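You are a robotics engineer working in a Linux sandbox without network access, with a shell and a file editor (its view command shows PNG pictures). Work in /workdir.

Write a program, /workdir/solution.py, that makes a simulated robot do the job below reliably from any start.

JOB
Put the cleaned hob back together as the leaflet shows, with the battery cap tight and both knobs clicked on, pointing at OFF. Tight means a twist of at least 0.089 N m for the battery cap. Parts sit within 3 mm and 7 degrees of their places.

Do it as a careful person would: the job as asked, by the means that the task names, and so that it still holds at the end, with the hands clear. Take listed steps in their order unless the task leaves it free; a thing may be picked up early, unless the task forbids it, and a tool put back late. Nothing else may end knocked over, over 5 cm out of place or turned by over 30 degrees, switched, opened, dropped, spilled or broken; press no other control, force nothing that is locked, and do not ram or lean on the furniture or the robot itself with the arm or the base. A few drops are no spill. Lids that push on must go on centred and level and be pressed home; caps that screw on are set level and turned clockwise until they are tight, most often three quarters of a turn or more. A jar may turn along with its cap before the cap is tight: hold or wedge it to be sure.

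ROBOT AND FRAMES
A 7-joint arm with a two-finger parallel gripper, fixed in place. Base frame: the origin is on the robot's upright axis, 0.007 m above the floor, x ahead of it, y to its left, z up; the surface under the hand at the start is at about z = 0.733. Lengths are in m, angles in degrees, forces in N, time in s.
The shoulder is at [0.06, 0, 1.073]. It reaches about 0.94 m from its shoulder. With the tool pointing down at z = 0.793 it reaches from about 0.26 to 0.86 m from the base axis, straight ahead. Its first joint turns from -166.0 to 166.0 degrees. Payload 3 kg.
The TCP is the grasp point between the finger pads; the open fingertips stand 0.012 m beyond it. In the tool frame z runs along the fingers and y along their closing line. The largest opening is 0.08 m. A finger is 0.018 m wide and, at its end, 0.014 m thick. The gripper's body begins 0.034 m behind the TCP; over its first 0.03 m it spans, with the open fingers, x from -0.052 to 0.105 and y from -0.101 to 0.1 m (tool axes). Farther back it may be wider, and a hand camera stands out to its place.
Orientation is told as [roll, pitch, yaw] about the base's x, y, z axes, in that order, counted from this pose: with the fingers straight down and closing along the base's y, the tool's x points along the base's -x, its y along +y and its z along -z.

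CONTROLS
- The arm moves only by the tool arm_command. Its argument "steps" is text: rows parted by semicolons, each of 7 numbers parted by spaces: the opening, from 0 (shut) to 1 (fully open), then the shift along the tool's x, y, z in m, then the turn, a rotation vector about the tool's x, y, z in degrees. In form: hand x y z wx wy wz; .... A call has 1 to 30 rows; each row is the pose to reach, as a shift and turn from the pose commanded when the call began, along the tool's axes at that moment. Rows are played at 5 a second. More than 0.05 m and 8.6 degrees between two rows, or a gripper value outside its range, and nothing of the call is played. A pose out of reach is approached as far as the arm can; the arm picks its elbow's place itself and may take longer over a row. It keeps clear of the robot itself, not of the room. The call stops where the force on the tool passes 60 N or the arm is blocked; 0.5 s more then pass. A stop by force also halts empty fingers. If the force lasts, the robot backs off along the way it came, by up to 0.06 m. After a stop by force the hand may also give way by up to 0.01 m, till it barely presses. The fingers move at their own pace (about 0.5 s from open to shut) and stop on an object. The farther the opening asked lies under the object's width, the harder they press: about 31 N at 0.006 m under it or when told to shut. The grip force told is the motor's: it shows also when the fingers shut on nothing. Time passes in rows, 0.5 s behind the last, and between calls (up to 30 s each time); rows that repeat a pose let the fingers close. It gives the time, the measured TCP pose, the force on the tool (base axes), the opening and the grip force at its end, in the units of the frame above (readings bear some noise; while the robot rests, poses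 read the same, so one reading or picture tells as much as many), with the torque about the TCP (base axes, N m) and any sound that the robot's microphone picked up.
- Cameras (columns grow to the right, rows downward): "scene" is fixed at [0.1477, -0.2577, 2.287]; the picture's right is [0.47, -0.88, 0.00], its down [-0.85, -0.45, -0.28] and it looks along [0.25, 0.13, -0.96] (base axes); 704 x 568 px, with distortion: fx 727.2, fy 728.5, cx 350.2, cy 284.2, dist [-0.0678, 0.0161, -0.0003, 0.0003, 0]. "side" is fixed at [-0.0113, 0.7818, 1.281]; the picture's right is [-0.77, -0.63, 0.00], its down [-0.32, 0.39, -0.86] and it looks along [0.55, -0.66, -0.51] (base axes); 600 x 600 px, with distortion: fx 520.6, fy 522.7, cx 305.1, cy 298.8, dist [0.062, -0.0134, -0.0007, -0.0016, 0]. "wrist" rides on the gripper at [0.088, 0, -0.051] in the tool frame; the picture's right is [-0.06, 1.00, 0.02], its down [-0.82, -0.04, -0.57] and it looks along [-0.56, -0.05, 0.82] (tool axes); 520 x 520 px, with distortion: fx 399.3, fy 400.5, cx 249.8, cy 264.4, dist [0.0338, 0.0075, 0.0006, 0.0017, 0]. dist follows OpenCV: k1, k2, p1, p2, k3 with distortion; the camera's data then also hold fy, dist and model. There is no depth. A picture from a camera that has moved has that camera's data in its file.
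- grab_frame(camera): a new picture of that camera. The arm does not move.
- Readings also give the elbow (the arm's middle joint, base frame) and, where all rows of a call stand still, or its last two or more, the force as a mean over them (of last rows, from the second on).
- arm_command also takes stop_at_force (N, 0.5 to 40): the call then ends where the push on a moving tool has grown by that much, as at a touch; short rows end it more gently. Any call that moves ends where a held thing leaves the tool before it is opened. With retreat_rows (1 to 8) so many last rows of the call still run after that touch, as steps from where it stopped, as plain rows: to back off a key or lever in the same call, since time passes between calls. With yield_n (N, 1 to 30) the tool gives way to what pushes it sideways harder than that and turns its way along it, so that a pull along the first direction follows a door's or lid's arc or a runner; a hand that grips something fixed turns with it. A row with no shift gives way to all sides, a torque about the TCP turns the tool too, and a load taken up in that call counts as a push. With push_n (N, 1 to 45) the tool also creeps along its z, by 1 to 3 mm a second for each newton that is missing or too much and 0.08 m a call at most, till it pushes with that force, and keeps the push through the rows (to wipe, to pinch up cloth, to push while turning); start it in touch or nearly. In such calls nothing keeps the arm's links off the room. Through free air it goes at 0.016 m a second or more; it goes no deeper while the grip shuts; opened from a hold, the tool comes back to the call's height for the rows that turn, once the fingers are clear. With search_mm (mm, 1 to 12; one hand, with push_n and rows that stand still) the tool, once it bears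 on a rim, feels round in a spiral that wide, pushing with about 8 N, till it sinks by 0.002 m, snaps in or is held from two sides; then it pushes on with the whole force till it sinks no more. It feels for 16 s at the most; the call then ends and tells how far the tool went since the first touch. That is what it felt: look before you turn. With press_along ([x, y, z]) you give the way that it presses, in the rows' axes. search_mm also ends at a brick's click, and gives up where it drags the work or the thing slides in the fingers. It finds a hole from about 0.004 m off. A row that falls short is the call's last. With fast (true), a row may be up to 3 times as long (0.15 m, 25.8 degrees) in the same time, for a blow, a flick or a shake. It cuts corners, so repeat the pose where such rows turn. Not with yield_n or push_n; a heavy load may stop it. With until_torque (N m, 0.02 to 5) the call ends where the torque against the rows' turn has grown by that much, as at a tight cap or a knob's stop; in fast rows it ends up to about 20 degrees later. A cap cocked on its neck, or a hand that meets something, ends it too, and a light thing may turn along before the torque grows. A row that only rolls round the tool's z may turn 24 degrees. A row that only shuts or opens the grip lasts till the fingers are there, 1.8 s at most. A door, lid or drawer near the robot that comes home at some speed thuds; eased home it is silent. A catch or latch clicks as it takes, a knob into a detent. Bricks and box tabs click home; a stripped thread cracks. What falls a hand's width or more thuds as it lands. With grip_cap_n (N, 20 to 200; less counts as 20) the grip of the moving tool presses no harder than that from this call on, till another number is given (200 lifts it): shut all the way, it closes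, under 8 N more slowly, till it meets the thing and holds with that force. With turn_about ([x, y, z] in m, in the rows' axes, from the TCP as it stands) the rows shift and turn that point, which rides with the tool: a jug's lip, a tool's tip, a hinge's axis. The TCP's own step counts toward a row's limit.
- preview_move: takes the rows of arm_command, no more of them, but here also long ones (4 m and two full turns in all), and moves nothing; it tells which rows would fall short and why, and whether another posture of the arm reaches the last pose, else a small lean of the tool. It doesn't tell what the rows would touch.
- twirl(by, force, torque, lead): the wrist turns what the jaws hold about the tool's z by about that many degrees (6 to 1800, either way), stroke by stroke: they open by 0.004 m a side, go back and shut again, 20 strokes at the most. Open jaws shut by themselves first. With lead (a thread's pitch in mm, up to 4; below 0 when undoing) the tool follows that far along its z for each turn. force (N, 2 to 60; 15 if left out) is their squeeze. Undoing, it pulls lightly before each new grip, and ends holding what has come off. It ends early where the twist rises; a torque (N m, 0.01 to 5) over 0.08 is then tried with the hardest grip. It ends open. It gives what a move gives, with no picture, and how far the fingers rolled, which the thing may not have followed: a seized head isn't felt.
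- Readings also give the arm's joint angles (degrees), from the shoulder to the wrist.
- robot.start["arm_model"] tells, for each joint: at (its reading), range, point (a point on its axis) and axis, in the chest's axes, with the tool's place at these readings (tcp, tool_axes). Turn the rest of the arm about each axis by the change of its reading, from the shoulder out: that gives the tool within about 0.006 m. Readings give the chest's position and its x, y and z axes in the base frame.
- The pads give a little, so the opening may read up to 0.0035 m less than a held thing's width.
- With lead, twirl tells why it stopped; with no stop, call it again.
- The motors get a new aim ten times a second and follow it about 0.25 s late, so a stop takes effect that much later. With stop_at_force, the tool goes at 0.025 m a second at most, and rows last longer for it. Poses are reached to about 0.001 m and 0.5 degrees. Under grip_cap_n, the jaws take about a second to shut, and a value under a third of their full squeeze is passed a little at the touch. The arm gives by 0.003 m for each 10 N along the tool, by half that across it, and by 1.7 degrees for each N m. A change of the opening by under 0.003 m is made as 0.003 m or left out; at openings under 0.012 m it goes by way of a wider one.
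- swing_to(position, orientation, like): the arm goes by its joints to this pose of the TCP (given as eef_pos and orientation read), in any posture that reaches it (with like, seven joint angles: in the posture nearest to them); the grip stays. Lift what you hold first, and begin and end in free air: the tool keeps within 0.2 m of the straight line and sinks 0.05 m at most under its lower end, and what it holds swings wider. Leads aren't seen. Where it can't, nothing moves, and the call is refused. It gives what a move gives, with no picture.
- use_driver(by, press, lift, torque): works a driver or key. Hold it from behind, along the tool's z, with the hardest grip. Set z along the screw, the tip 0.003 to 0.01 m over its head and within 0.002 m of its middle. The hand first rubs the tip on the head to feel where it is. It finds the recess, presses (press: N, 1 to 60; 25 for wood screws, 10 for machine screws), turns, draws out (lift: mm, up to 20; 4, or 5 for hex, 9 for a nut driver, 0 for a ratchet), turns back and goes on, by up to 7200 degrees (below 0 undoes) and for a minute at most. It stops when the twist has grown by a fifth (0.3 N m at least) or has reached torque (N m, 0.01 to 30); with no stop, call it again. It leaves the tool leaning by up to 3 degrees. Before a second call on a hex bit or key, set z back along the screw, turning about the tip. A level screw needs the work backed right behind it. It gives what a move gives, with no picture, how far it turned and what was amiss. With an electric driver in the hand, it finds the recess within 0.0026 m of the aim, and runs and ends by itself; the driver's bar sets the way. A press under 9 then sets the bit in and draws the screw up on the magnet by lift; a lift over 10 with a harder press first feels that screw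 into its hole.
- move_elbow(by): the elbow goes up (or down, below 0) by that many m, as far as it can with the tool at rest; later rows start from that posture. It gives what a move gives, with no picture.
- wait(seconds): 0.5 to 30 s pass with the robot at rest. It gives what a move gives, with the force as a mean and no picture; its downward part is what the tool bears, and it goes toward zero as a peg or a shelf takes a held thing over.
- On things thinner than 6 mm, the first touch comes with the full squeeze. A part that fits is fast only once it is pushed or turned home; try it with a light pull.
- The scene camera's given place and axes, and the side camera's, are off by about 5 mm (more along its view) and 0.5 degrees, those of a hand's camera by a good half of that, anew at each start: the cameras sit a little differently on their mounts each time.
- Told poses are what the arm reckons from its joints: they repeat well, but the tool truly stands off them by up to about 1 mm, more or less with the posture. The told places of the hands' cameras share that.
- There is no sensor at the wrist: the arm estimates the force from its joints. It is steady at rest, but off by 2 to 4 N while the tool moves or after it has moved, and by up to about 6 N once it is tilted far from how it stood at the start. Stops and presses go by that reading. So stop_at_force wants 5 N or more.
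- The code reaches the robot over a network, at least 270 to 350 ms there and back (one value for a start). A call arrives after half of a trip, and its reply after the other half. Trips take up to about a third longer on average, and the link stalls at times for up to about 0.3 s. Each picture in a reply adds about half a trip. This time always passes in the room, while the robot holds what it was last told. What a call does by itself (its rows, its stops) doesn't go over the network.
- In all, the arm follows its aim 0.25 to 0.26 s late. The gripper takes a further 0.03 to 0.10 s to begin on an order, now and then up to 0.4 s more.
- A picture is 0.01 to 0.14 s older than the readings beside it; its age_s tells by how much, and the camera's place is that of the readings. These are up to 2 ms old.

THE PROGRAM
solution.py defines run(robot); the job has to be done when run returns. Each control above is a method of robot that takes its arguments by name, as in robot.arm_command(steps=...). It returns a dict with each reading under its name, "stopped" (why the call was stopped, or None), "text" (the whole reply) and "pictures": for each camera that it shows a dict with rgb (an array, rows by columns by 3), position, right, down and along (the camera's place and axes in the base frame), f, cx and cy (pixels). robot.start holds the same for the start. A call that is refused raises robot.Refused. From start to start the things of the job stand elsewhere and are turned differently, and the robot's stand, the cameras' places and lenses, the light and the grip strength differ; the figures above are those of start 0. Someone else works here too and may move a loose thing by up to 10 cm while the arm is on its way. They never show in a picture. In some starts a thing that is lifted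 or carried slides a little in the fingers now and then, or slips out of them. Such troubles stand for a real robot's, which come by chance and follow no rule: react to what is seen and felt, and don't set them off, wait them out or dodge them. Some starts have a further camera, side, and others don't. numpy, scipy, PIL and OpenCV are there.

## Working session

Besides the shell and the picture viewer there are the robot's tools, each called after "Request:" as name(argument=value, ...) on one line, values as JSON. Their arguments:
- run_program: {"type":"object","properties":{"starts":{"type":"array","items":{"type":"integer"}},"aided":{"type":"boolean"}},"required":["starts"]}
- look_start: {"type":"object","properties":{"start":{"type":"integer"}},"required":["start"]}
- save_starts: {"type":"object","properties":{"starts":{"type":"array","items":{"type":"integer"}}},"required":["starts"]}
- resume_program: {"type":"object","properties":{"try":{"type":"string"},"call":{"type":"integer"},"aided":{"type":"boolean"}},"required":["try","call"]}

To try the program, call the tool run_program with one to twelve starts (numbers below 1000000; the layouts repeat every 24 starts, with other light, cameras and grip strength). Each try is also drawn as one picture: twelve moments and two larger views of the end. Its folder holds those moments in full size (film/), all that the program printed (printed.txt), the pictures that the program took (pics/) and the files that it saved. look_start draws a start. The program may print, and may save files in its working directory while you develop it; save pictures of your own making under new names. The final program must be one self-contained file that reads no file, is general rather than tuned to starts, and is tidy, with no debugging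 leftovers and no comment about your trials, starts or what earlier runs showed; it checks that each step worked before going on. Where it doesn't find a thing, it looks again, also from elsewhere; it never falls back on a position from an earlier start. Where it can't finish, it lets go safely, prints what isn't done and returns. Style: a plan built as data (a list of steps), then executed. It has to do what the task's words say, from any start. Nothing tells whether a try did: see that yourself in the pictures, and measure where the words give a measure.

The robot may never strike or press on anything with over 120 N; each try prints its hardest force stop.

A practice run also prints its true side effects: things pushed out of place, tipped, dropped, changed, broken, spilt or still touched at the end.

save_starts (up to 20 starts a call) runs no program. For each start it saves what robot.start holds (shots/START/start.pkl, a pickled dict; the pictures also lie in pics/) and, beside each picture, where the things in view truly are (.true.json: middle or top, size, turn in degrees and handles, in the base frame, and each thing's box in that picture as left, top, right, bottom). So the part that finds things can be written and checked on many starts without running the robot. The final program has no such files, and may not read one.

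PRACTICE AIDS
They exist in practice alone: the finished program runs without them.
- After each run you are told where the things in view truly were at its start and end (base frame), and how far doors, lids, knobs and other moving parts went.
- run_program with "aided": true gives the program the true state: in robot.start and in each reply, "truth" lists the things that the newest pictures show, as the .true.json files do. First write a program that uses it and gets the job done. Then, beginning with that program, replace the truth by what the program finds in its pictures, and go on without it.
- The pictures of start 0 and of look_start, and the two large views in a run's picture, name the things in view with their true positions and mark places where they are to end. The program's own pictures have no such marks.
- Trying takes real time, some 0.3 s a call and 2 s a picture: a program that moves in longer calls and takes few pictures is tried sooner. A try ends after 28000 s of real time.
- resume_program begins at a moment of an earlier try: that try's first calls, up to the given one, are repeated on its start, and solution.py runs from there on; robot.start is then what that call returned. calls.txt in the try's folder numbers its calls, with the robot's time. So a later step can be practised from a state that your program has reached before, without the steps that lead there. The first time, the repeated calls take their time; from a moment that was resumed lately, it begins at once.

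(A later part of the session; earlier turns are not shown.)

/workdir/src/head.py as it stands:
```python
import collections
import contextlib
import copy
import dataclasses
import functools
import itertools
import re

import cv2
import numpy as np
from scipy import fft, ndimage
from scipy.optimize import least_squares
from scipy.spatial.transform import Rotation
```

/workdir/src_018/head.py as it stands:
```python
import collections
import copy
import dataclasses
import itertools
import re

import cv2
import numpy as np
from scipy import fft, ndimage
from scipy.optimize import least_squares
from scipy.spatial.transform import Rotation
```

Request:
run_program(starts=[125,126,127,128,129,130,131,132,133,134,135,136])

```text
start 125: the program ran to its end; ended at 1287 s after 484 calls; force stops 0; side effects: none; picture: runs/020_start125/film.png
truly, at the start (base frame, m): demonstration hob middle [0.485, 0.046, 0.792], turned -90.0 degrees; wide-holed drip bowl middle [0.612, 0.382, 0.753], turned -101.0 degrees; large burner head middle [0.723, 0.545, 0.755], turned -40.0 degrees; large flame ring middle [0.719, 0.217, 0.752], turned -24.0 degrees; large burner cap middle [0.688, 0.11, 0.753], turned 140.0 degrees; pan support middle [0.42, 0.434, 0.774], turned -96.0 degrees; narrow-holed drip bowl middle [0.543, -0.375, 0.753], turned -95.0 degrees; small burner head middle [0.773, 0.335, 0.755], turned -113.0 degrees; small flame ring middle [0.708, -0.164, 0.752], turned 117.0 degrees; small burner cap middle [0.65, -0.431, 0.753], turned -150.0 degrees; pan support middle [0.348, -0.294, 0.774], turned -96.0 degrees; spark battery middle [0.479, -0.46, 0.77], turned 117.0 degrees; gas knob middle [0.56, -0.532, 0.759], turned -172.0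 degrees; gas knob middle [0.546, 0.577, 0.759], turned -24.0 degrees; battery cap middle [0.374, 0.587, 0.758], turned -29.0 degrees
truly, at the end (base frame, m): demonstration hob middle [0.485, 0.046, 0.792], turned -90.0 degrees; wide-holed drip bowl middle [0.521, 0.147, 0.819], turned -148.0 degrees; large burner head middle [0.522, 0.146, 0.827], turned -89.0 degrees; large flame ring middle [0.523, 0.146, 0.837], turned 37.0 degrees; large burner cap middle [0.523, 0.147, 0.844], turned 20.0 degrees; pan support middle [0.522, 0.147, 0.841], turned -90.0 degrees; narrow-holed drip bowl middle [0.523, -0.053, 0.819], turned -46.0 degrees; small burner head middle [0.523, -0.052, 0.827], turned -89.0 degrees; small flame ring middle [0.524, -0.052, 0.837], turned 74.0 degrees; small burner cap middle [0.524, -0.051, 0.844], turned -119.0 degrees; pan support middle [0.524, -0.052, 0.841], turned -90.0 degrees; spark battery middle [0.382, 0.045, 0.808], turned 177.0 degrees; gas knob middle [0.383, -0.054, 0.827], turned -91.0 degrees; gas knob middle [0.382, 0.145, 0.827], turned -92.0 degrees; battery cap middle [0.383, 0.046, 0.826], turned 137.0 degrees
Setback: the knob is no longer where it was.
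The hob is back together.

start 126: the program ran to its end; ended at 1179 s after 448 calls; force stops 0; side effects: none; picture: runs/020_start126/film.png
truly, at the start (base frame, m): demonstration hob middle [0.407, 0.091, 0.782], turned -84.0 degrees; wide-holed drip bowl middle [0.586, -0.24, 0.742], turned -75.0 degrees; large burner head middle [0.654, 0.571, 0.745], turned 116.0 degrees; large flame ring middle [0.646, -0.375, 0.741], turned 112.0 degrees; large burner cap middle [0.8, 0.43, 0.743], turned -102.0 degrees; pan support middle [0.365, 0.457, 0.764], turned -88.0 degrees; narrow-holed drip bowl middle [0.551, 0.465, 0.742], turned -93.0 degrees; small burner head middle [0.762, -0.264, 0.745], turned -174.0 degrees; small flame ring middle [0.648, -0.016, 0.741], turned 165.0 degrees; small burner cap middle [0.722, 0.539, 0.743], turned -25.0 degrees; pan support middle [0.413, -0.263, 0.764], turned 180.0 degrees; spark battery middle [0.424, -0.441, 0.76], turned -28.0 degrees; gas knob middle [0.439, 0.601, 0.748], turned 141.0 degrees; gas knob middle [0.514, -0.378, 0.748], turned 74.0 degrees; battery cap middle [0.503, 0.642, 0.747], turned 50.0 degrees
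truly, at the end (base frame, m): demonstration hob middle [0.407, 0.09, 0.782], turned -84.0 degrees; wide-holed drip bowl middle [0.436, 0.195, 0.81], turned -16.0 degrees; large burner head middle [0.435, 0.197, 0.818], turned -84.0 degrees; large flame ring middle [0.435, 0.197, 0.828], turned 149.0 degrees; large burner cap middle [0.436, 0.196, 0.836], turned 159.0 degrees; pan support middle [0.365, 0.457, 0.764], turned -88.0 degrees; narrow-holed drip bowl middle [0.457, -0.006, 0.81], turned -149.0 degrees; small burner head middle [0.457, -0.006, 0.818], turned -84.0 degrees; small flame ring middle [0.458, -0.006, 0.828], turned 37.0 degrees; small burner cap middle [0.458, -0.006, 0.836], turned 162.0 degrees; pan support middle [0.413, -0.263, 0.764], turned 180.0 degrees; spark battery middle [0.74, 0.042, 0.742], turned 106.0 degrees; gas knob middle [0.439, 0.601, 0.748], turned 141.0 degrees; gas knob middle [0.514, -0.378, 0.748], turned 74.0 degrees; battery cap middle [0.503, 0.642, 0.747], turned 50.0 degrees; hob leaflet middle [0.853, 0.067, 0.86], turned -82.0 degrees
Setback: the arm stopped: out of reach.
Setback: the arm stopped: stopped in row 9: the held thing left the tool; the commanded pose is now the measured one.
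Setback: the hand can't get at the battery.
Setback: the hand can't get at the battery.
Setback: the hand can't get at the battery.
Setback: the hand can't get at the battery.
Setback: the hand can't get at the battery.
Setback: the hand can't get at the battery.
Setback: the hand can't get at the battery.
Setback: the hand can't get at the battery.
Setback: the hand can't get at the battery.
Setback: the hand can't get at the battery.
Not done: seat the battery, seat the battery cap, tighten the battery cap, seat the knob, press the knob, seat the knob, press the knob, seat the pan support, seat the pan support

start 127: the program ran to its end; ended at 1944 s after 792 calls; force stops 0; side effects: none; picture: runs/020_start127/film.png
truly, at the start (base frame, m): demonstration hob middle [0.431, 0.036, 0.784], turned -89.0 degrees; wide-holed drip bowl middle [0.637, 0.346, 0.746], turned -173.0 degrees; large burner head middle [0.65, 0.116, 0.748], turned 93.0 degrees; large flame ring middle [0.625, 0.478, 0.745], turned -158.0 degrees; large burner cap middle [0.717, -0.153, 0.746], turned -84.0 degrees; pan support middle [0.35, 0.384, 0.767], turned -84.0 degrees; narrow-holed drip bowl middle [0.659, -0.35, 0.746], turned -97.0 degrees; small burner head middle [0.706, -0.498, 0.748], turned 42.0 degrees; small flame ring middle [0.464, 0.499, 0.745], turned 33.0 degrees; small burner cap middle [0.787, 0.386, 0.746], turned 100.0 degrees; pan support middle [0.429, -0.298, 0.767], turned -85.0 degrees; spark battery middle [0.445, -0.525, 0.762], turned -155.0 degrees; gas knob middle [0.358, 0.522, 0.751], turned -109.0 degrees; gas knob middle [0.529, -0.477, 0.751], turned 135.0 degrees; battery cap middle [0.859, -0.34, 0.75], turned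 -115.0 degrees
truly, at the end (base frame, m): demonstration hob middle [0.431, 0.036, 0.784], turned -89.0 degrees; wide-holed drip bowl middle [0.467, 0.134, 0.811], turned 152.0 degrees; large burner head middle [0.467, 0.135, 0.819], turned -89.0 degrees; large flame ring middle [0.625, 0.478, 0.745], turned -158.0 degrees; large burner cap middle [0.717, -0.153, 0.746], turned -84.0 degrees; pan support middle [0.35, 0.384, 0.767], turned -84.0 degrees; narrow-holed drip bowl middle [0.471, -0.061, 0.811], turned -76.0 degrees; small burner head middle [0.706, -0.498, 0.748], turned 42.0 degrees; small flame ring middle [0.464, 0.499, 0.745], turned 33.0 degrees; small burner cap middle [0.787, 0.386, 0.746], turned 100.0 degrees; pan support middle [0.429, -0.298, 0.767], turned -85.0 degrees; spark battery middle [0.445, -0.525, 0.762], turned -155.0 degrees; gas knob middle [0.358, 0.522, 0.751], turned -109.0 degrees; gas knob middle [0.529, -0.477, 0.751], turned 135.0 degrees; battery cap middle [0.859, -0.34, 0.75], turned -115.0 degrees
Setback: swing_to was refused: it found no way there; nothing moved.
Setback: the narrow-holed drip bowl doesn't sit right.
Setback: the fingers met something beside the narrow-holed drip bowl.
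Setback: the narrow-holed drip bowl has shifted.
Setback: the arm stopped: stopped in row 14: the held thing left the tool; the commanded pose is now the measured one.
Setback: the small burner head is not in sight.
Setback: the small burner head is not in sight.
Setback: the small burner head is not in sight.
Setback: the small burner head is not in sight.
Setback: the small burner head is not in sight.
Setback: the small burner head is not in sight.
Setback: the small burner head is not in sight.
Setback: the small burner head is not in sight.
Setback: the small burner head is not in sight.
Setback: the small burner head is not in sight.
Setback: the small burner head is not in sight.
Setback: swing_to was refused: it found no way there; nothing moved.
Not done: seat the small burner head, seat the large flame ring, seat the small flame ring, seat the large burner cap, seat the small burner cap, seat the battery, seat the battery cap, tighten the battery cap, seat the knob, press the knob, seat the knob, press the knob, seat the pan support, seat the pan support

start 128: the program did not end by itself; ended at 76 s after 52 calls; force stops 0; side effects: none; picture: runs/020_start128/film.png
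truly, at the start (base frame, m): demonstration hob middle [0.45, -0.033, 0.778], turned -101.0 degrees; wide-holed drip bowl middle [0.636, 0.307, 0.738], turned 156.0 degrees; large burner head middle [0.655, 0.002, 0.74], turned 27.0 degrees; large flame ring middle [0.86, 0.225, 0.737], turned 65.0 degrees; large burner cap middle [0.698, -0.164, 0.738], turned -88.0 degrees; pan support middle [0.425, 0.33, 0.76], turned 86.0 degrees; narrow-holed drip bowl middle [0.669, -0.486, 0.738], turned -88.0 degrees; small burner head middle [0.683, -0.339, 0.74], turned -180.0 degrees; small flame ring middle [0.697, 0.414, 0.737], turned 96.0 degrees; small burner cap middle [0.594, -0.639, 0.738], turned -78.0 degrees; pan support middle [0.355, -0.394, 0.76], turned -96.0 degrees; spark battery middle [0.292, -0.576, 0.756], turned -28.0 degrees; gas knob middle [0.362, -0.546, 0.744], turned 93.0 degrees; gas knob middle [0.618, 0.502, 0.744], turned -85.0 degrees; battery cap middle [0.493, 0.514, 0.743], turned -68.0 degrees
truly, at the end (base frame, m): demonstration hob middle [0.45, -0.033, 0.778], turned -101.0 degrees; wide-holed drip bowl middle [0.636, 0.307, 0.738], turned 156.0 degrees; large burner head middle [0.655, 0.002, 0.74], turned 27.0 degrees; large flame ring middle [0.86, 0.225, 0.737], turned 65.0 degrees; large burner cap middle [0.698, -0.164, 0.738], turned -88.0 degrees; pan support middle [0.425, 0.33, 0.76], turned 86.0 degrees; narrow-holed drip bowl middle [0.669, -0.486, 0.738], turned -88.0 degrees; small burner head middle [0.683, -0.339, 0.74], turned -180.0 degrees; small flame ring middle [0.697, 0.414, 0.737], turned 96.0 degrees; small burner cap middle [0.594, -0.639, 0.738], turned -78.0 degrees; pan support middle [0.355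, -0.394, 0.76], turned -96.0 degrees; spark battery middle [0.292, -0.576, 0.756], turned -28.0 degrees; gas knob middle [0.362, -0.546, 0.744], turned 93.0 degrees; gas knob middle [0.618, 0.502, 0.744], turned -85.0 degrees; battery cap middle [0.493, 0.514, 0.743], turned -68.0 degrees

start 129: the program ran to its end; ended at 2111 s after 919 calls; force stops 0; side effects: none; picture: runs/020_start129/film.png
truly, at the start (base frame, m): demonstration hob middle [0.421, -0.035, 0.792], turned -104.0 degrees; wide-holed drip bowl middle [0.594, 0.326, 0.751], turned -173.0 degrees; large burner head middle [0.64, -0.229, 0.753], turned -25.0 degrees; large flame ring middle [0.725, 0.38, 0.75], turned -154.0 degrees; large burner cap middle [0.712, -0.457, 0.751], turned -66.0 degrees; pan support middle [0.375, 0.316, 0.773], turned -97.0 degrees; narrow-holed drip bowl middle [0.551, -0.409, 0.751], turned -79.0 degrees; small burner head middle [0.724, -0.366, 0.753], turned -172.0 degrees; small flame ring middle [0.586, 0.547, 0.75], turned 120.0 degrees; small burner cap middle [0.769, 0.257, 0.751], turned 67.0 degrees; pan support middle [0.338, -0.362, 0.773], turned -101.0 degrees; spark battery middle [0.296, -0.486, 0.769], turned -132.0 degrees; gas knob middle [0.543, -0.542, 0.757], turned 179.0 degrees; gas knob middle [0.478, 0.473, 0.757], turned -177.0 degrees; battery cap middle [0.383, 0.491, 0.756], turned -61.0 degrees
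truly, at the end (base frame, m): demonstration hob middle [0.421, -0.035, 0.792], turned -104.0 degrees; wide-holed drip bowl middle [0.486, 0.056, 0.82], turned 150.0 degrees; large burner head middle [0.485, 0.056, 0.829], turned -104.0 degrees; large flame ring middle [0.487, 0.057, 0.839], turned 162.0 degrees; large burner cap middle [0.486, 0.057, 0.846], turned -19.0 degrees; pan support middle [0.375, 0.316, 0.773], turned -97.0 degrees; narrow-holed drip bowl middle [0.435, -0.146, 0.82], turned -90.0 degrees; small burner head middle [0.435, -0.145, 0.829], turned -104.0 degrees; small flame ring middle [0.436, -0.145, 0.839], turned 35.0 degrees; small burner cap middle [0.436, -0.145, 0.846], turned 25.0 degrees; pan support middle [0.338, -0.362, 0.773], turned -101.0 degrees; spark battery middle [0.318, -0.009, 0.808], turned -109.0 degrees; gas knob middle [0.543, -0.542, 0.757], turned 179.0 degrees; gas knob middle [0.478, 0.473, 0.757], turned -177.0 degrees; battery cap middle [0.383, 0.491, 0.756], turned -61.0 degrees
Setback: the arm stopped: stopped in row 4: the held thing left the tool; the commanded pose is now the measured one.
Setback: the arm stopped: stopped in row 19: the held thing left the tool; the commanded pose is now the measured one.
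Setback: the arm stopped: stopped in row 3: the held thing left the tool; the commanded pose is now the measured one.
Setback: the battery cap is not in sight.
Setback: the battery cap is not in sight.
Setback: the battery cap is not in sight.
Setback: the battery cap is not in sight.
Setback: the battery cap is not in sight.
Setback: the battery cap is not in sight.
Setback: the battery cap is not in sight.
Setback: the battery cap is not in sight.
Setback: the battery cap is not in sight.
Setback: the battery cap is not in sight.
Setback: the battery cap is not in sight.
Setback: swing_to was refused: it found no way there; nothing moved.
Not done: seat the battery cap, tighten the battery cap, seat the knob, press the knob, seat the knob, press the knob, seat the pan support, seat the pan support

start 130: the program ran to its end; ended at 2432 s after 973 calls; force stops 1, the hardest at 81 N; side effects: none; picture: runs/020_start130/film.png
truly, at the start (base frame, m): demonstration hob middle [0.467, -0.057, 0.792], turned -92.0 degrees; wide-holed drip bowl middle [0.638, 0.27, 0.75], turned -165.0 degrees; large burner head middle [0.642, -0.555, 0.753], turned -138.0 degrees; large flame ring middle [0.698, -0.283, 0.749], turned -170.0 degrees; large burner cap middle [0.727, 0.047, 0.751], turned -167.0 degrees; pan support middle [0.399, 0.279, 0.773], turned -93.0 degrees; narrow-holed drip bowl middle [0.612, -0.401, 0.75], turned -75.0 degrees; small burner head middle [0.616, 0.544, 0.753], turned -9.0 degrees; small flame ring middle [0.678, -0.124, 0.749], turned 120.0 degrees; small burner cap middle [0.831, -0.389, 0.751], turned 80.0 degrees; pan support middle [0.43, -0.405, 0.773], turned -95.0 degrees; spark battery middle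 [0.298, -0.419, 0.769], turned 61.0 degrees; gas knob middle [0.41, 0.507, 0.756], turned -109.0 degrees; gas knob middle [0.467, -0.63, 0.756], turned -143.0 degrees; battery cap middle [0.524, 0.364, 0.755], turned -72.0 degrees
truly, at the end (base frame, m): demonstration hob middle [0.469, -0.058, 0.792], turned -92.0 degrees; wide-holed drip bowl middle [0.512, 0.045, 0.82], turned 177.0 degrees; large burner head middle [0.512, 0.047, 0.829], turned -92.0 degrees; large flame ring middle [0.513, 0.047, 0.839], turned -142.0 degrees; large burner cap middle [0.513, 0.047, 0.847], turned -154.0 degrees; pan support middle [0.399, 0.279, 0.773], turned -93.0 degrees; narrow-holed drip bowl middle [0.505, -0.164, 0.82], turned -36.0 degrees; small burner head middle [0.505, -0.164, 0.829], turned -92.0 degrees; small flame ring middle [0.505, -0.164, 0.839], turned -17.0 degrees; small burner cap middle [0.505, -0.164, 0.847], turned -57.0 degrees; pan support middle [0.43, -0.405, 0.773], turned -95.0 degrees; spark battery middle [0.361, -0.055, 0.809], turned 120.0 degrees; gas knob middle [0.41, 0.507, 0.756], turned -109.0 degrees; gas knob middle [0.467, -0.63, 0.756], turned -143.0 degrees; battery cap middle [0.589, -0.393, 0.755], turned 170.0 degrees
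Setback: the narrow-holed drip bowl doesn't sit right.
Setback: the small burner head is no longer where it was.
Setback: the battery cap is not in sight.
Setback: the battery cap is not in sight.
Setback: the battery cap is not in sight.
Setback: the battery cap is not in sight.
Setback: the battery cap is not in sight.
Setback: the battery cap is not in sight.
Setback: the battery cap is not in sight.
Setback: the battery cap doesn't sit right.
Setback: the battery cap is not in sight.
Setback: the battery cap is not in sight.
Setback: the battery cap is not in sight.
Setback: swing_to was refused: it found no way there; nothing moved.
Not done: seat the battery cap, tighten the battery cap, seat the knob, press the knob, seat the knob, press the knob, seat the pan support, seat the pan support

start 131: the program ran to its end; ended at 2096 s after 911 calls; force stops 0; side effects: none; picture: runs/020_start131/film.png
truly, at the start (base frame, m): demonstration hob middle [0.438, 0.101, 0.798], turned -91.0 degrees; wide-holed drip bowl middle [0.667, -0.211, 0.757], turned -108.0 degrees; large burner head middle [0.692, -0.044, 0.759], turned -41.0 degrees; large flame ring middle [0.784, -0.2, 0.756], turned -116.0 degrees; large burner cap middle [0.638, 0.139, 0.757], turned -135.0 degrees; pan support middle [0.343, 0.452, 0.779], turned -85.0 degrees; narrow-holed drip bowl middle [0.587, 0.458, 0.757], turned -95.0 degrees; small burner head middle [0.725, -0.34, 0.759], turned -169.0 degrees; small flame ring middle [0.747, 0.422, 0.756], turned 99.0 degrees; small burner cap middle [0.403, 0.592, 0.757], turned 158.0 degrees; pan support middle [0.369, -0.333, 0.779], turned -170.0 degrees; spark battery middle [0.346, -0.479, 0.775],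 turned 10.0 degrees; gas knob middle [0.584, -0.478, 0.763], turned -154.0 degrees; gas knob middle [0.895, -0.147, 0.763], turned 126.0 degrees; battery cap middle [0.259, 0.585, 0.762], turned 105.0 degrees
truly, at the end (base frame, m): demonstration hob middle [0.438, 0.101, 0.798], turned -91.0 degrees; wide-holed drip bowl middle [0.482, 0.204, 0.827], turned -48.0 degrees; large burner head middle [0.481, 0.205, 0.835], turned -91.0 degrees; large flame ring middle [0.482, 0.206, 0.846], turned -132.0 degrees; large burner cap middle [0.482, 0.206, 0.853], turned 135.0 degrees; pan support middle [0.343, 0.452, 0.779], turned -85.0 degrees; narrow-holed drip bowl middle [0.475, -0.006, 0.827], turned -147.0 degrees; small burner head middle [0.476, -0.005, 0.835], turned -91.0 degrees; small flame ring middle [0.477, -0.005, 0.846], turned 143.0 degrees; small burner cap middle [0.477, -0.005, 0.853], turned 97.0 degrees; pan support middle [0.369, -0.333, 0.779], turned -170.0 degrees; spark battery middle [0.33, 0.102, 0.815], turned 85.0 degrees; gas knob middle [0.584, -0.478, 0.763], turned -154.0 degrees; gas knob middle [0.895, -0.147, 0.763], turned 126.0 degrees; battery cap middle [0.398, 0.515, 0.762], turned -102.0 degrees
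Setback: the small burner head is no longer where it was.
Setback: the battery cap is not in sight.
Setback: the battery cap doesn't sit right.
Setback: the hand can't get at the battery cap.
Setback: the hand can't get at the battery cap.
Setback: the hand can't get at the battery cap.
Setback: the hand can't get at the battery cap.
Setback: the hand can't get at the battery cap.
Setback: the hand can't get at the battery cap.
Setback: the hand can't get at the battery cap.
Setback: the hand can't get at the battery cap.
Setback: the hand can't get at the battery cap.
Setback: swing_to was refused: it found no way there; nothing moved.
Not done: seat the battery cap, tighten the battery cap, seat the knob, press the knob, seat the knob, press the knob, seat the pan support, seat the pan support

start 132: the program ran to its end; ended at 1913 s after 876 calls; force stops 0; side effects: none; picture: runs/020_start132/film.png
truly, at the start (base frame, m): demonstration hob middle [0.464, 0.075, 0.796], turned -103.0 degrees; wide-holed drip bowl middle [0.578, 0.433, 0.756], turned -118.0 degrees; large burner head middle [0.723, 0.171, 0.759], turned -153.0 degrees; large flame ring middle [0.65, 0.629, 0.755], turned 151.0 degrees; large burner cap middle [0.728, 0.006, 0.757], turned 167.0 degrees; pan support middle [0.401, 0.46, 0.778], turned -106.0 degrees; narrow-holed drip bowl middle [0.821, -0.266, 0.756], turned -106.0 degrees; small burner head middle [0.674, 0.555, 0.759], turned -159.0 degrees; small flame ring middle [0.657, -0.417, 0.755], turned 17.0 degrees; small burner cap middle [0.563, -0.339, 0.757], turned 172.0 degrees; pan support middle [0.398, -0.3, 0.778], turned -87.0 degrees; spark battery middle [0.497, -0.409, 0.774], turned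 -52.0 degrees; gas knob middle [0.368, 0.598, 0.762], turned -54.0 degrees; gas knob middle [0.555, 0.549, 0.762], turned 30.0 degrees; battery cap middle [0.774, -0.101, 0.761], turned 47.0 degrees
truly, at the end (base frame, m): demonstration hob middle [0.464, 0.075, 0.796], turned -103.0 degrees; wide-holed drip bowl middle [0.525, 0.165, 0.823], turned -149.0 degrees; large burner head middle [0.524, 0.166, 0.831], turned -102.0 degrees; large flame ring middle [0.524, 0.165, 0.841], turned -42.0 degrees; large burner cap middle [0.524, 0.164, 0.849], turned -176.0 degrees; pan support middle [0.401, 0.46, 0.778], turned -106.0 degrees; narrow-holed drip bowl middle [0.479, -0.03, 0.823], turned -84.0 degrees; small burner head middle [0.479, -0.03, 0.831], turned -102.0 degrees; small flame ring middle [0.48, -0.03, 0.841], turned 63.0 degrees; small burner cap middle [0.479, -0.031, 0.849], turned -111.0 degrees; pan support middle [0.398, -0.3, 0.778], turned -87.0 degrees; spark battery middle [0.364, 0.099, 0.812], turned 35.0 degrees; gas knob middle [0.368, 0.598, 0.762], turned -54.0 degrees; gas knob middle [0.555, 0.549, 0.762], turned 30.0 degrees; battery cap middle [0.774, -0.101, 0.761], turned 47.0 degrees
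Setback: the small burner cap doesn't sit right.
Setback: the battery cap is not in sight.
Setback: the battery cap is not in sight.
Setback: the battery cap is not in sight.
Setback: the battery cap is not in sight.
Setback: the battery cap is not in sight.
Setback: the battery cap is not in sight.
Setback: the battery cap is not in sight.
Setback: the battery cap is not in sight.
Setback: the battery cap is not in sight.
Setback: the battery cap is not in sight.
Setback: the battery cap is not in sight.
Setback: swing_to was refused: it found no way there; nothing moved.
Not done: seat the battery cap, tighten the battery cap, seat the knob, press the knob, seat the knob, press the knob, seat the pan support, seat the pan support

start 133: the program did not end by itself; ended at 74 s after 52 calls; force stops 0; side effects: none; picture: runs/020_start133/film.png
truly, at the start (base frame, m): demonstration hob middle [0.529, 0.058, 0.791], turned -94.0 degrees; wide-holed drip bowl middle [0.658, -0.285, 0.75], turned -95.0 degrees; large burner head middle [0.712, -0.427, 0.752], turned 89.0 degrees; large flame ring middle [0.506, 0.554, 0.749], turned -103.0 degrees; large burner cap middle [0.758, 0.487, 0.75], turned -20.0 degrees; pan support middle [0.458, 0.405, 0.772], turned -80.0 degrees; narrow-holed drip bowl middle [0.644, 0.373, 0.75], turned -91.0 degrees; small burner head middle [0.777, 0.164, 0.752], turned -34.0 degrees; small flame ring middle [0.664, 0.603, 0.749], turned -48.0 degrees; small burner cap middle [0.801, -0.047, 0.75], turned -104.0 degrees; pan support middle [0.464, -0.325, 0.772], turned -178.0 degrees; spark battery middle [0.646, -0.409, 0.768], turned -20.0 degrees; gas knob middle [0.418, 0.537, 0.756], turned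 -135.0 degrees; gas knob middle [0.91, -0.26, 0.756], turned -72.0 degrees; battery cap middle [0.555, -0.48, 0.755], turned -63.0 degrees
truly, at the end (base frame, m): demonstration hob middle [0.529, 0.058, 0.791], turned -94.0 degrees; wide-holed drip bowl middle [0.658, -0.285, 0.75], turned -95.0 degrees; large burner head middle [0.712, -0.427, 0.752], turned 89.0 degrees; large flame ring middle [0.506, 0.554, 0.749], turned -103.0 degrees; large burner cap middle [0.758, 0.487, 0.75], turned -20.0 degrees; pan support middle [0.458, 0.405, 0.772], turned -80.0 degrees; narrow-holed drip bowl middle [0.644, 0.373, 0.75], turned -91.0 degrees; small burner head middle [0.777, 0.164, 0.752], turned -34.0 degrees; small flame ring middle [0.664, 0.603, 0.749], turned -48.0 degrees; small burner cap middle [0.801, -0.047, 0.75], turned -104.0 degrees; pan support middle [0.464, -0.325, 0.772], turned -178.0 degrees; spark battery middle [0.646, -0.409, 0.768], turned -20.0 degrees; gas knob middle [0.418, 0.537, 0.756], turned -135.0 degrees; gas knob middle [0.91, -0.26, 0.756], turned -72.0 degrees; battery cap middle [0.555, -0.48, 0.755], turned -63.0 degrees

start 134: the program ran to its end; ended at 920 s after 380 calls; force stops 0; side effects: none; picture: runs/020_start134/film.png
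truly, at the start (base frame, m): demonstration hob middle [0.416, -0.046, 0.794], turned -97.0 degrees; wide-holed drip bowl middle [0.601, 0.295, 0.753], turned -122.0 degrees; large burner head middle [0.798, 0.26, 0.756], turned -1.0 degrees; large flame ring middle [0.812, 0.394, 0.752], turned -18.0 degrees; large burner cap middle [0.632, -0.269, 0.754], turned 64.0 degrees; pan support middle [0.425, 0.31, 0.775], turned -4.0 degrees; narrow-holed drip bowl middle [0.712, -0.518, 0.753], turned -101.0 degrees; small burner head middle [0.665, -0.149, 0.756], turned 134.0 degrees; small flame ring middle [0.71, 0.327, 0.752], turned -130.0 degrees; small burner cap middle [0.59, -0.473, 0.754], turned 19.0 degrees; pan support middle [0.354, -0.384, 0.775], turned -11.0 degrees; spark battery middle [0.403, -0.555, 0.771], turned 9.0 degrees; gas knob middle [0.554, 0.444, 0.759], turned 23.0 degrees; gas knob middle [0.495, -0.466, 0.759], turned -113.0 degrees; battery cap middle [0.622, 0.439, 0.758], turned -167.0 degrees
truly, at the end (base frame, m): demonstration hob middle [0.416, -0.046, 0.794], turned -97.0 degrees; wide-holed drip bowl middle [0.466, 0.052, 0.822], turned -132.0 degrees; large burner head middle [0.466, 0.051, 0.83], turned -97.0 degrees; large flame ring middle [0.466, 0.052, 0.84], turned -175.0 degrees; large burner cap middle [0.466, 0.051, 0.848], turned 89.0 degrees; pan support middle [0.425, 0.31, 0.775], turned -4.0 degrees; narrow-holed drip bowl middle [0.442, -0.152, 0.822], turned -72.0 degrees; small burner head middle [0.443, -0.152, 0.83], turned -96.0 degrees; small flame ring middle [0.443, -0.152, 0.84], turned 178.0 degrees; small burner cap middle [0.443, -0.151, 0.848], turned 42.0 degrees; pan support middle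 [0.354, -0.384, 0.775], turned -11.0 degrees; spark battery middle [0.311, -0.034, 0.81], turned 64.0 degrees; gas knob middle [0.554, 0.444, 0.759], turned 23.0 degrees; gas knob middle [0.495, -0.466, 0.759], turned -113.0 degrees; battery cap middle [0.311, -0.034, 0.833], turned 141.0 degrees
Setback: the arm stopped: out of reach.
Setback: the arm stopped: out of reach.
Setback: the arm stopped: out of reach.
Setback: the arm stopped: out of reach.
Setback: the arm stopped: out of reach.
Setback: the arm stopped: out of reach.
Setback: the arm stopped: out of reach.
Setback: the arm stopped: out of reach.
Setback: the arm stopped: out of reach.
Setback: the arm stopped: out of reach.
Setback: the arm stopped: out of reach.
Setback: the arm stopped: out of reach.
Not done: tighten the battery cap, seat the knob, press the knob, seat the knob, press the knob, seat the pan support, seat the pan support

start 135: the program ran to its end; ended at 1225 s after 564 calls; force stops 0; side effects: none; picture: runs/020_start135/film.png
truly, at the start (base frame, m): demonstration hob middle [0.478, 0.063, 0.78], turned -75.0 degrees; wide-holed drip bowl middle [0.612, -0.269, 0.74], turned -107.0 degrees; large burner head middle [0.706, 0.228, 0.743], turned -150.0 degrees; large flame ring middle [0.756, -0.159, 0.739], turned 19.0 degrees; large burner cap middle [0.501, 0.646, 0.741], turned 140.0 degrees; pan support middle [0.389, 0.388, 0.762], turned -78.0 degrees; narrow-holed drip bowl middle [0.649, 0.41, 0.74], turned -95.0 degrees; small burner head middle [0.699, -0.38, 0.743], turned -1.0 degrees; small flame ring middle [0.555, -0.383, 0.739], turned -83.0 degrees; small burner cap middle [0.521, 0.439, 0.741], turned -52.0 degrees; pan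 support middle [0.41, -0.286, 0.762], turned 93.0 degrees; spark battery middle [0.519, -0.294, 0.758], turned 143.0 degrees; gas knob middle [0.773, -0.482, 0.746], turned 73.0 degrees; gas knob middle [0.457, 0.521, 0.746], turned -96.0 degrees; battery cap middle [0.284, 0.541, 0.745], turned 109.0 degrees
truly, at the end (base frame, m): demonstration hob middle [0.478, 0.063, 0.78], turned -75.0 degrees; wide-holed drip bowl middle [0.489, 0.17, 0.807], turned -67.0 degrees; large burner head middle [0.489, 0.17, 0.815], turned -76.0 degrees; large flame ring middle [0.489, 0.171, 0.826], turned 3.0 degrees; large burner cap middle [0.49, 0.171, 0.833], turned 110.0 degrees; pan support middle [0.489, 0.171, 0.829], turned -75.0 degrees; narrow-holed drip bowl middle [0.541, -0.024, 0.807], turned -124.0 degrees; small burner head middle [0.541, -0.024, 0.815], turned -75.0 degrees; small flame ring middle [0.541, -0.023, 0.826], turned -23.0 degrees; small burner cap middle [0.541, -0.023, 0.833], turned -66.0 degrees; pan support middle [0.541, -0.025, 0.829], turned 105.0 degrees; spark battery middle [0.377, 0.036, 0.796], turned -171.0 degrees; gas knob middle [0.403, -0.061, 0.815], turned -76.0 degrees; gas knob middle [0.351, 0.134, 0.815], turned -76.0 degrees; battery cap middle [0.377, 0.037, 0.814], turned 176.0 degrees
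Setback: the large burner head is no longer where it was.
Setback: the arm stopped: stopped in row 6: the held thing left the tool; the commanded pose is now the measured one.
Setback: the arm stopped: stopped in row 20: the held thing left the tool; the commanded pose is now the measured one.
The hob is back together.

start 136: the program ran to its end; ended at 1175 s after 462 calls; force stops 0; side effects: none; picture: runs/020_start136/film.png
truly, at the start (base frame, m): demonstration hob middle [0.488, 0.022, 0.793], turned -100.0 degrees; wide-holed drip bowl middle [0.679, 0.377, 0.753], turned -87.0 degrees; large burner head middle [0.628, -0.434, 0.755], turned 6.0 degrees; large flame ring middle [0.753, 0.073, 0.752], turned -38.0 degrees; large burner cap middle [0.759, 0.541, 0.753], turned -2.0 degrees; pan support middle [0.48, 0.421, 0.774], turned -93.0 degrees; narrow-holed drip bowl middle [0.73, -0.253, 0.753], turned -76.0 degrees; small burner head middle [0.754, -0.507, 0.755], turned 94.0 degrees; small flame ring middle [0.729, -0.075, 0.752], turned -85.0 degrees; small burner cap middle [0.814, 0.231, 0.753], turned -92.0 degrees; pan support middle [0.436, -0.331, 0.774], turned -73.0 degrees; spark battery middle [0.393, -0.504, 0.77], turned 70.0 degrees; gas knob middle [0.506, 0.565, 0.758], turned -24.0 degrees; gas knob middle [0.607, 0.477, 0.758], turned -91.0 degrees; battery cap middle [0.554, -0.288, 0.758], turned -159.0 degrees
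truly, at the end (base frame, m): demonstration hob middle [0.488, 0.022, 0.793], turned -100.0 degrees; wide-holed drip bowl middle [0.545, 0.114, 0.82], turned -48.0 degrees; large burner head middle [0.544, 0.115, 0.828], turned -101.0 degrees; large flame ring middle [0.545, 0.115, 0.838], turned -64.0 degrees; large burner cap middle [0.544, 0.114, 0.845], turned -148.0 degrees; pan support middle [0.544, 0.114, 0.842], turned -100.0 degrees; narrow-holed drip bowl middle [0.508, -0.085, 0.82], turned -54.0 degrees; small burner head middle [0.508, -0.083, 0.828], turned -100.0 degrees; small flame ring middle [0.508, -0.084, 0.838], turned -95.0 degrees; small burner cap middle [0.509, -0.084, 0.845], turned -118.0 degrees; pan support middle [0.507, -0.084, 0.842], turned -11.0 degrees; spark battery middle [0.386, 0.041, 0.809], turned 133.0 degrees; gas knob middle [0.368, -0.058, 0.828], turned -103.0 degrees; gas knob middle [0.404, 0.14, 0.828], turned -103.0 degrees; battery cap middle [0.386, 0.041, 0.827], turned 163.0 degrees
Setback: the pan support is no longer where it was.
The hob is back together.
```

```bash
cd /workdir && ls && wc -l src/* && ls runs | tail -30 && cat build.sh lg.sh ca.sh
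```

```text
build.sh
ca.sh
dev.py
e.py
ed.py
hobfit.pkl
lg.sh
m1.py
m2.py
m3.py
mont.py
off.py
pics
runs
shots
solution.py
src
src_018
start0
t.py
t2.py
t3.py
t4.py
t5.py
t6.py
t7.py
t8.py
t9.py
tab.py
tab2.py
v
   150 src/arm.py
    25 src/arm0.py
    25 src/base0.py
   317 src/collect.py
    64 src/dbg.py
   139 src/find.py
   165 src/fit.py
   246 src/geo.py
    14 src/head.py
    15 src/hobmodel.py
   401 src/job.py
   163 src/parts.py
    15 src/res.py
   122 src/room.py
   238 src/scene.py
    16 src/x1.py
    39 src/x2.py
  2154 total
011_start7
012_start19
012_start20
012_start8
013_start19
014_start19
015_start0
016_start120
016_start121
017_start120
018_start121
018_start122
018_start123
018_start124
019_start120
019_start122
019_start124
019_start5
020_start125
020_start126
020_start127
020_start128
020_start129
020_start130
020_start131
020_start132
020_start133
020_start134
020_start135
020_start136
#!/bin/bash
cd /workdir
python3 - "$@" <<'PY'
import sys
names=['geo','arm','hobmodel','parts','fit','find','room','scene','job']+sys.argv[1:]
open('solution.py','w').write(open('src/head.py').read().rstrip()+'\n\n'+'\n\n\n'.join(open(f'src/{n}.py').read().strip('\n') for n in names)+'\n')
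PY
python3 -c "import solution" && wc -l solution.py
#!/bin/bash
# lg.sh runprefix [pattern]
for d in /workdir/runs/$1*; do echo "== $d"; grep -E "${2:-SURVEY|WAY|HELD|INSPECT|SETBACK|SEARCH|!}" $d/log.txt | cut -c1-${W:-140}; done
#!/bin/bash
python3 - "$@" <<'P'
import sys,re,glob
d=glob.glob('/workdir/runs/'+sys.argv[1])[0]; a=list(map(int,sys.argv[2:]))
for l in open(d+'/log.txt'):
    n=int(l[1:l.index(']')])
    if any(a[i]<=n<=a[i+1] for i in range(0,len(a),2)) and not re.search(r"\['stops so far[^']*'\]|track_hob",l):
        l=re.sub(r' J \[.*','',l.rstrip()).replace('arm_command','').replace(',','').replace("'",'').replace('stop_at_force','saf'); print(re.sub(' +',' ',l)[:130])
P
```

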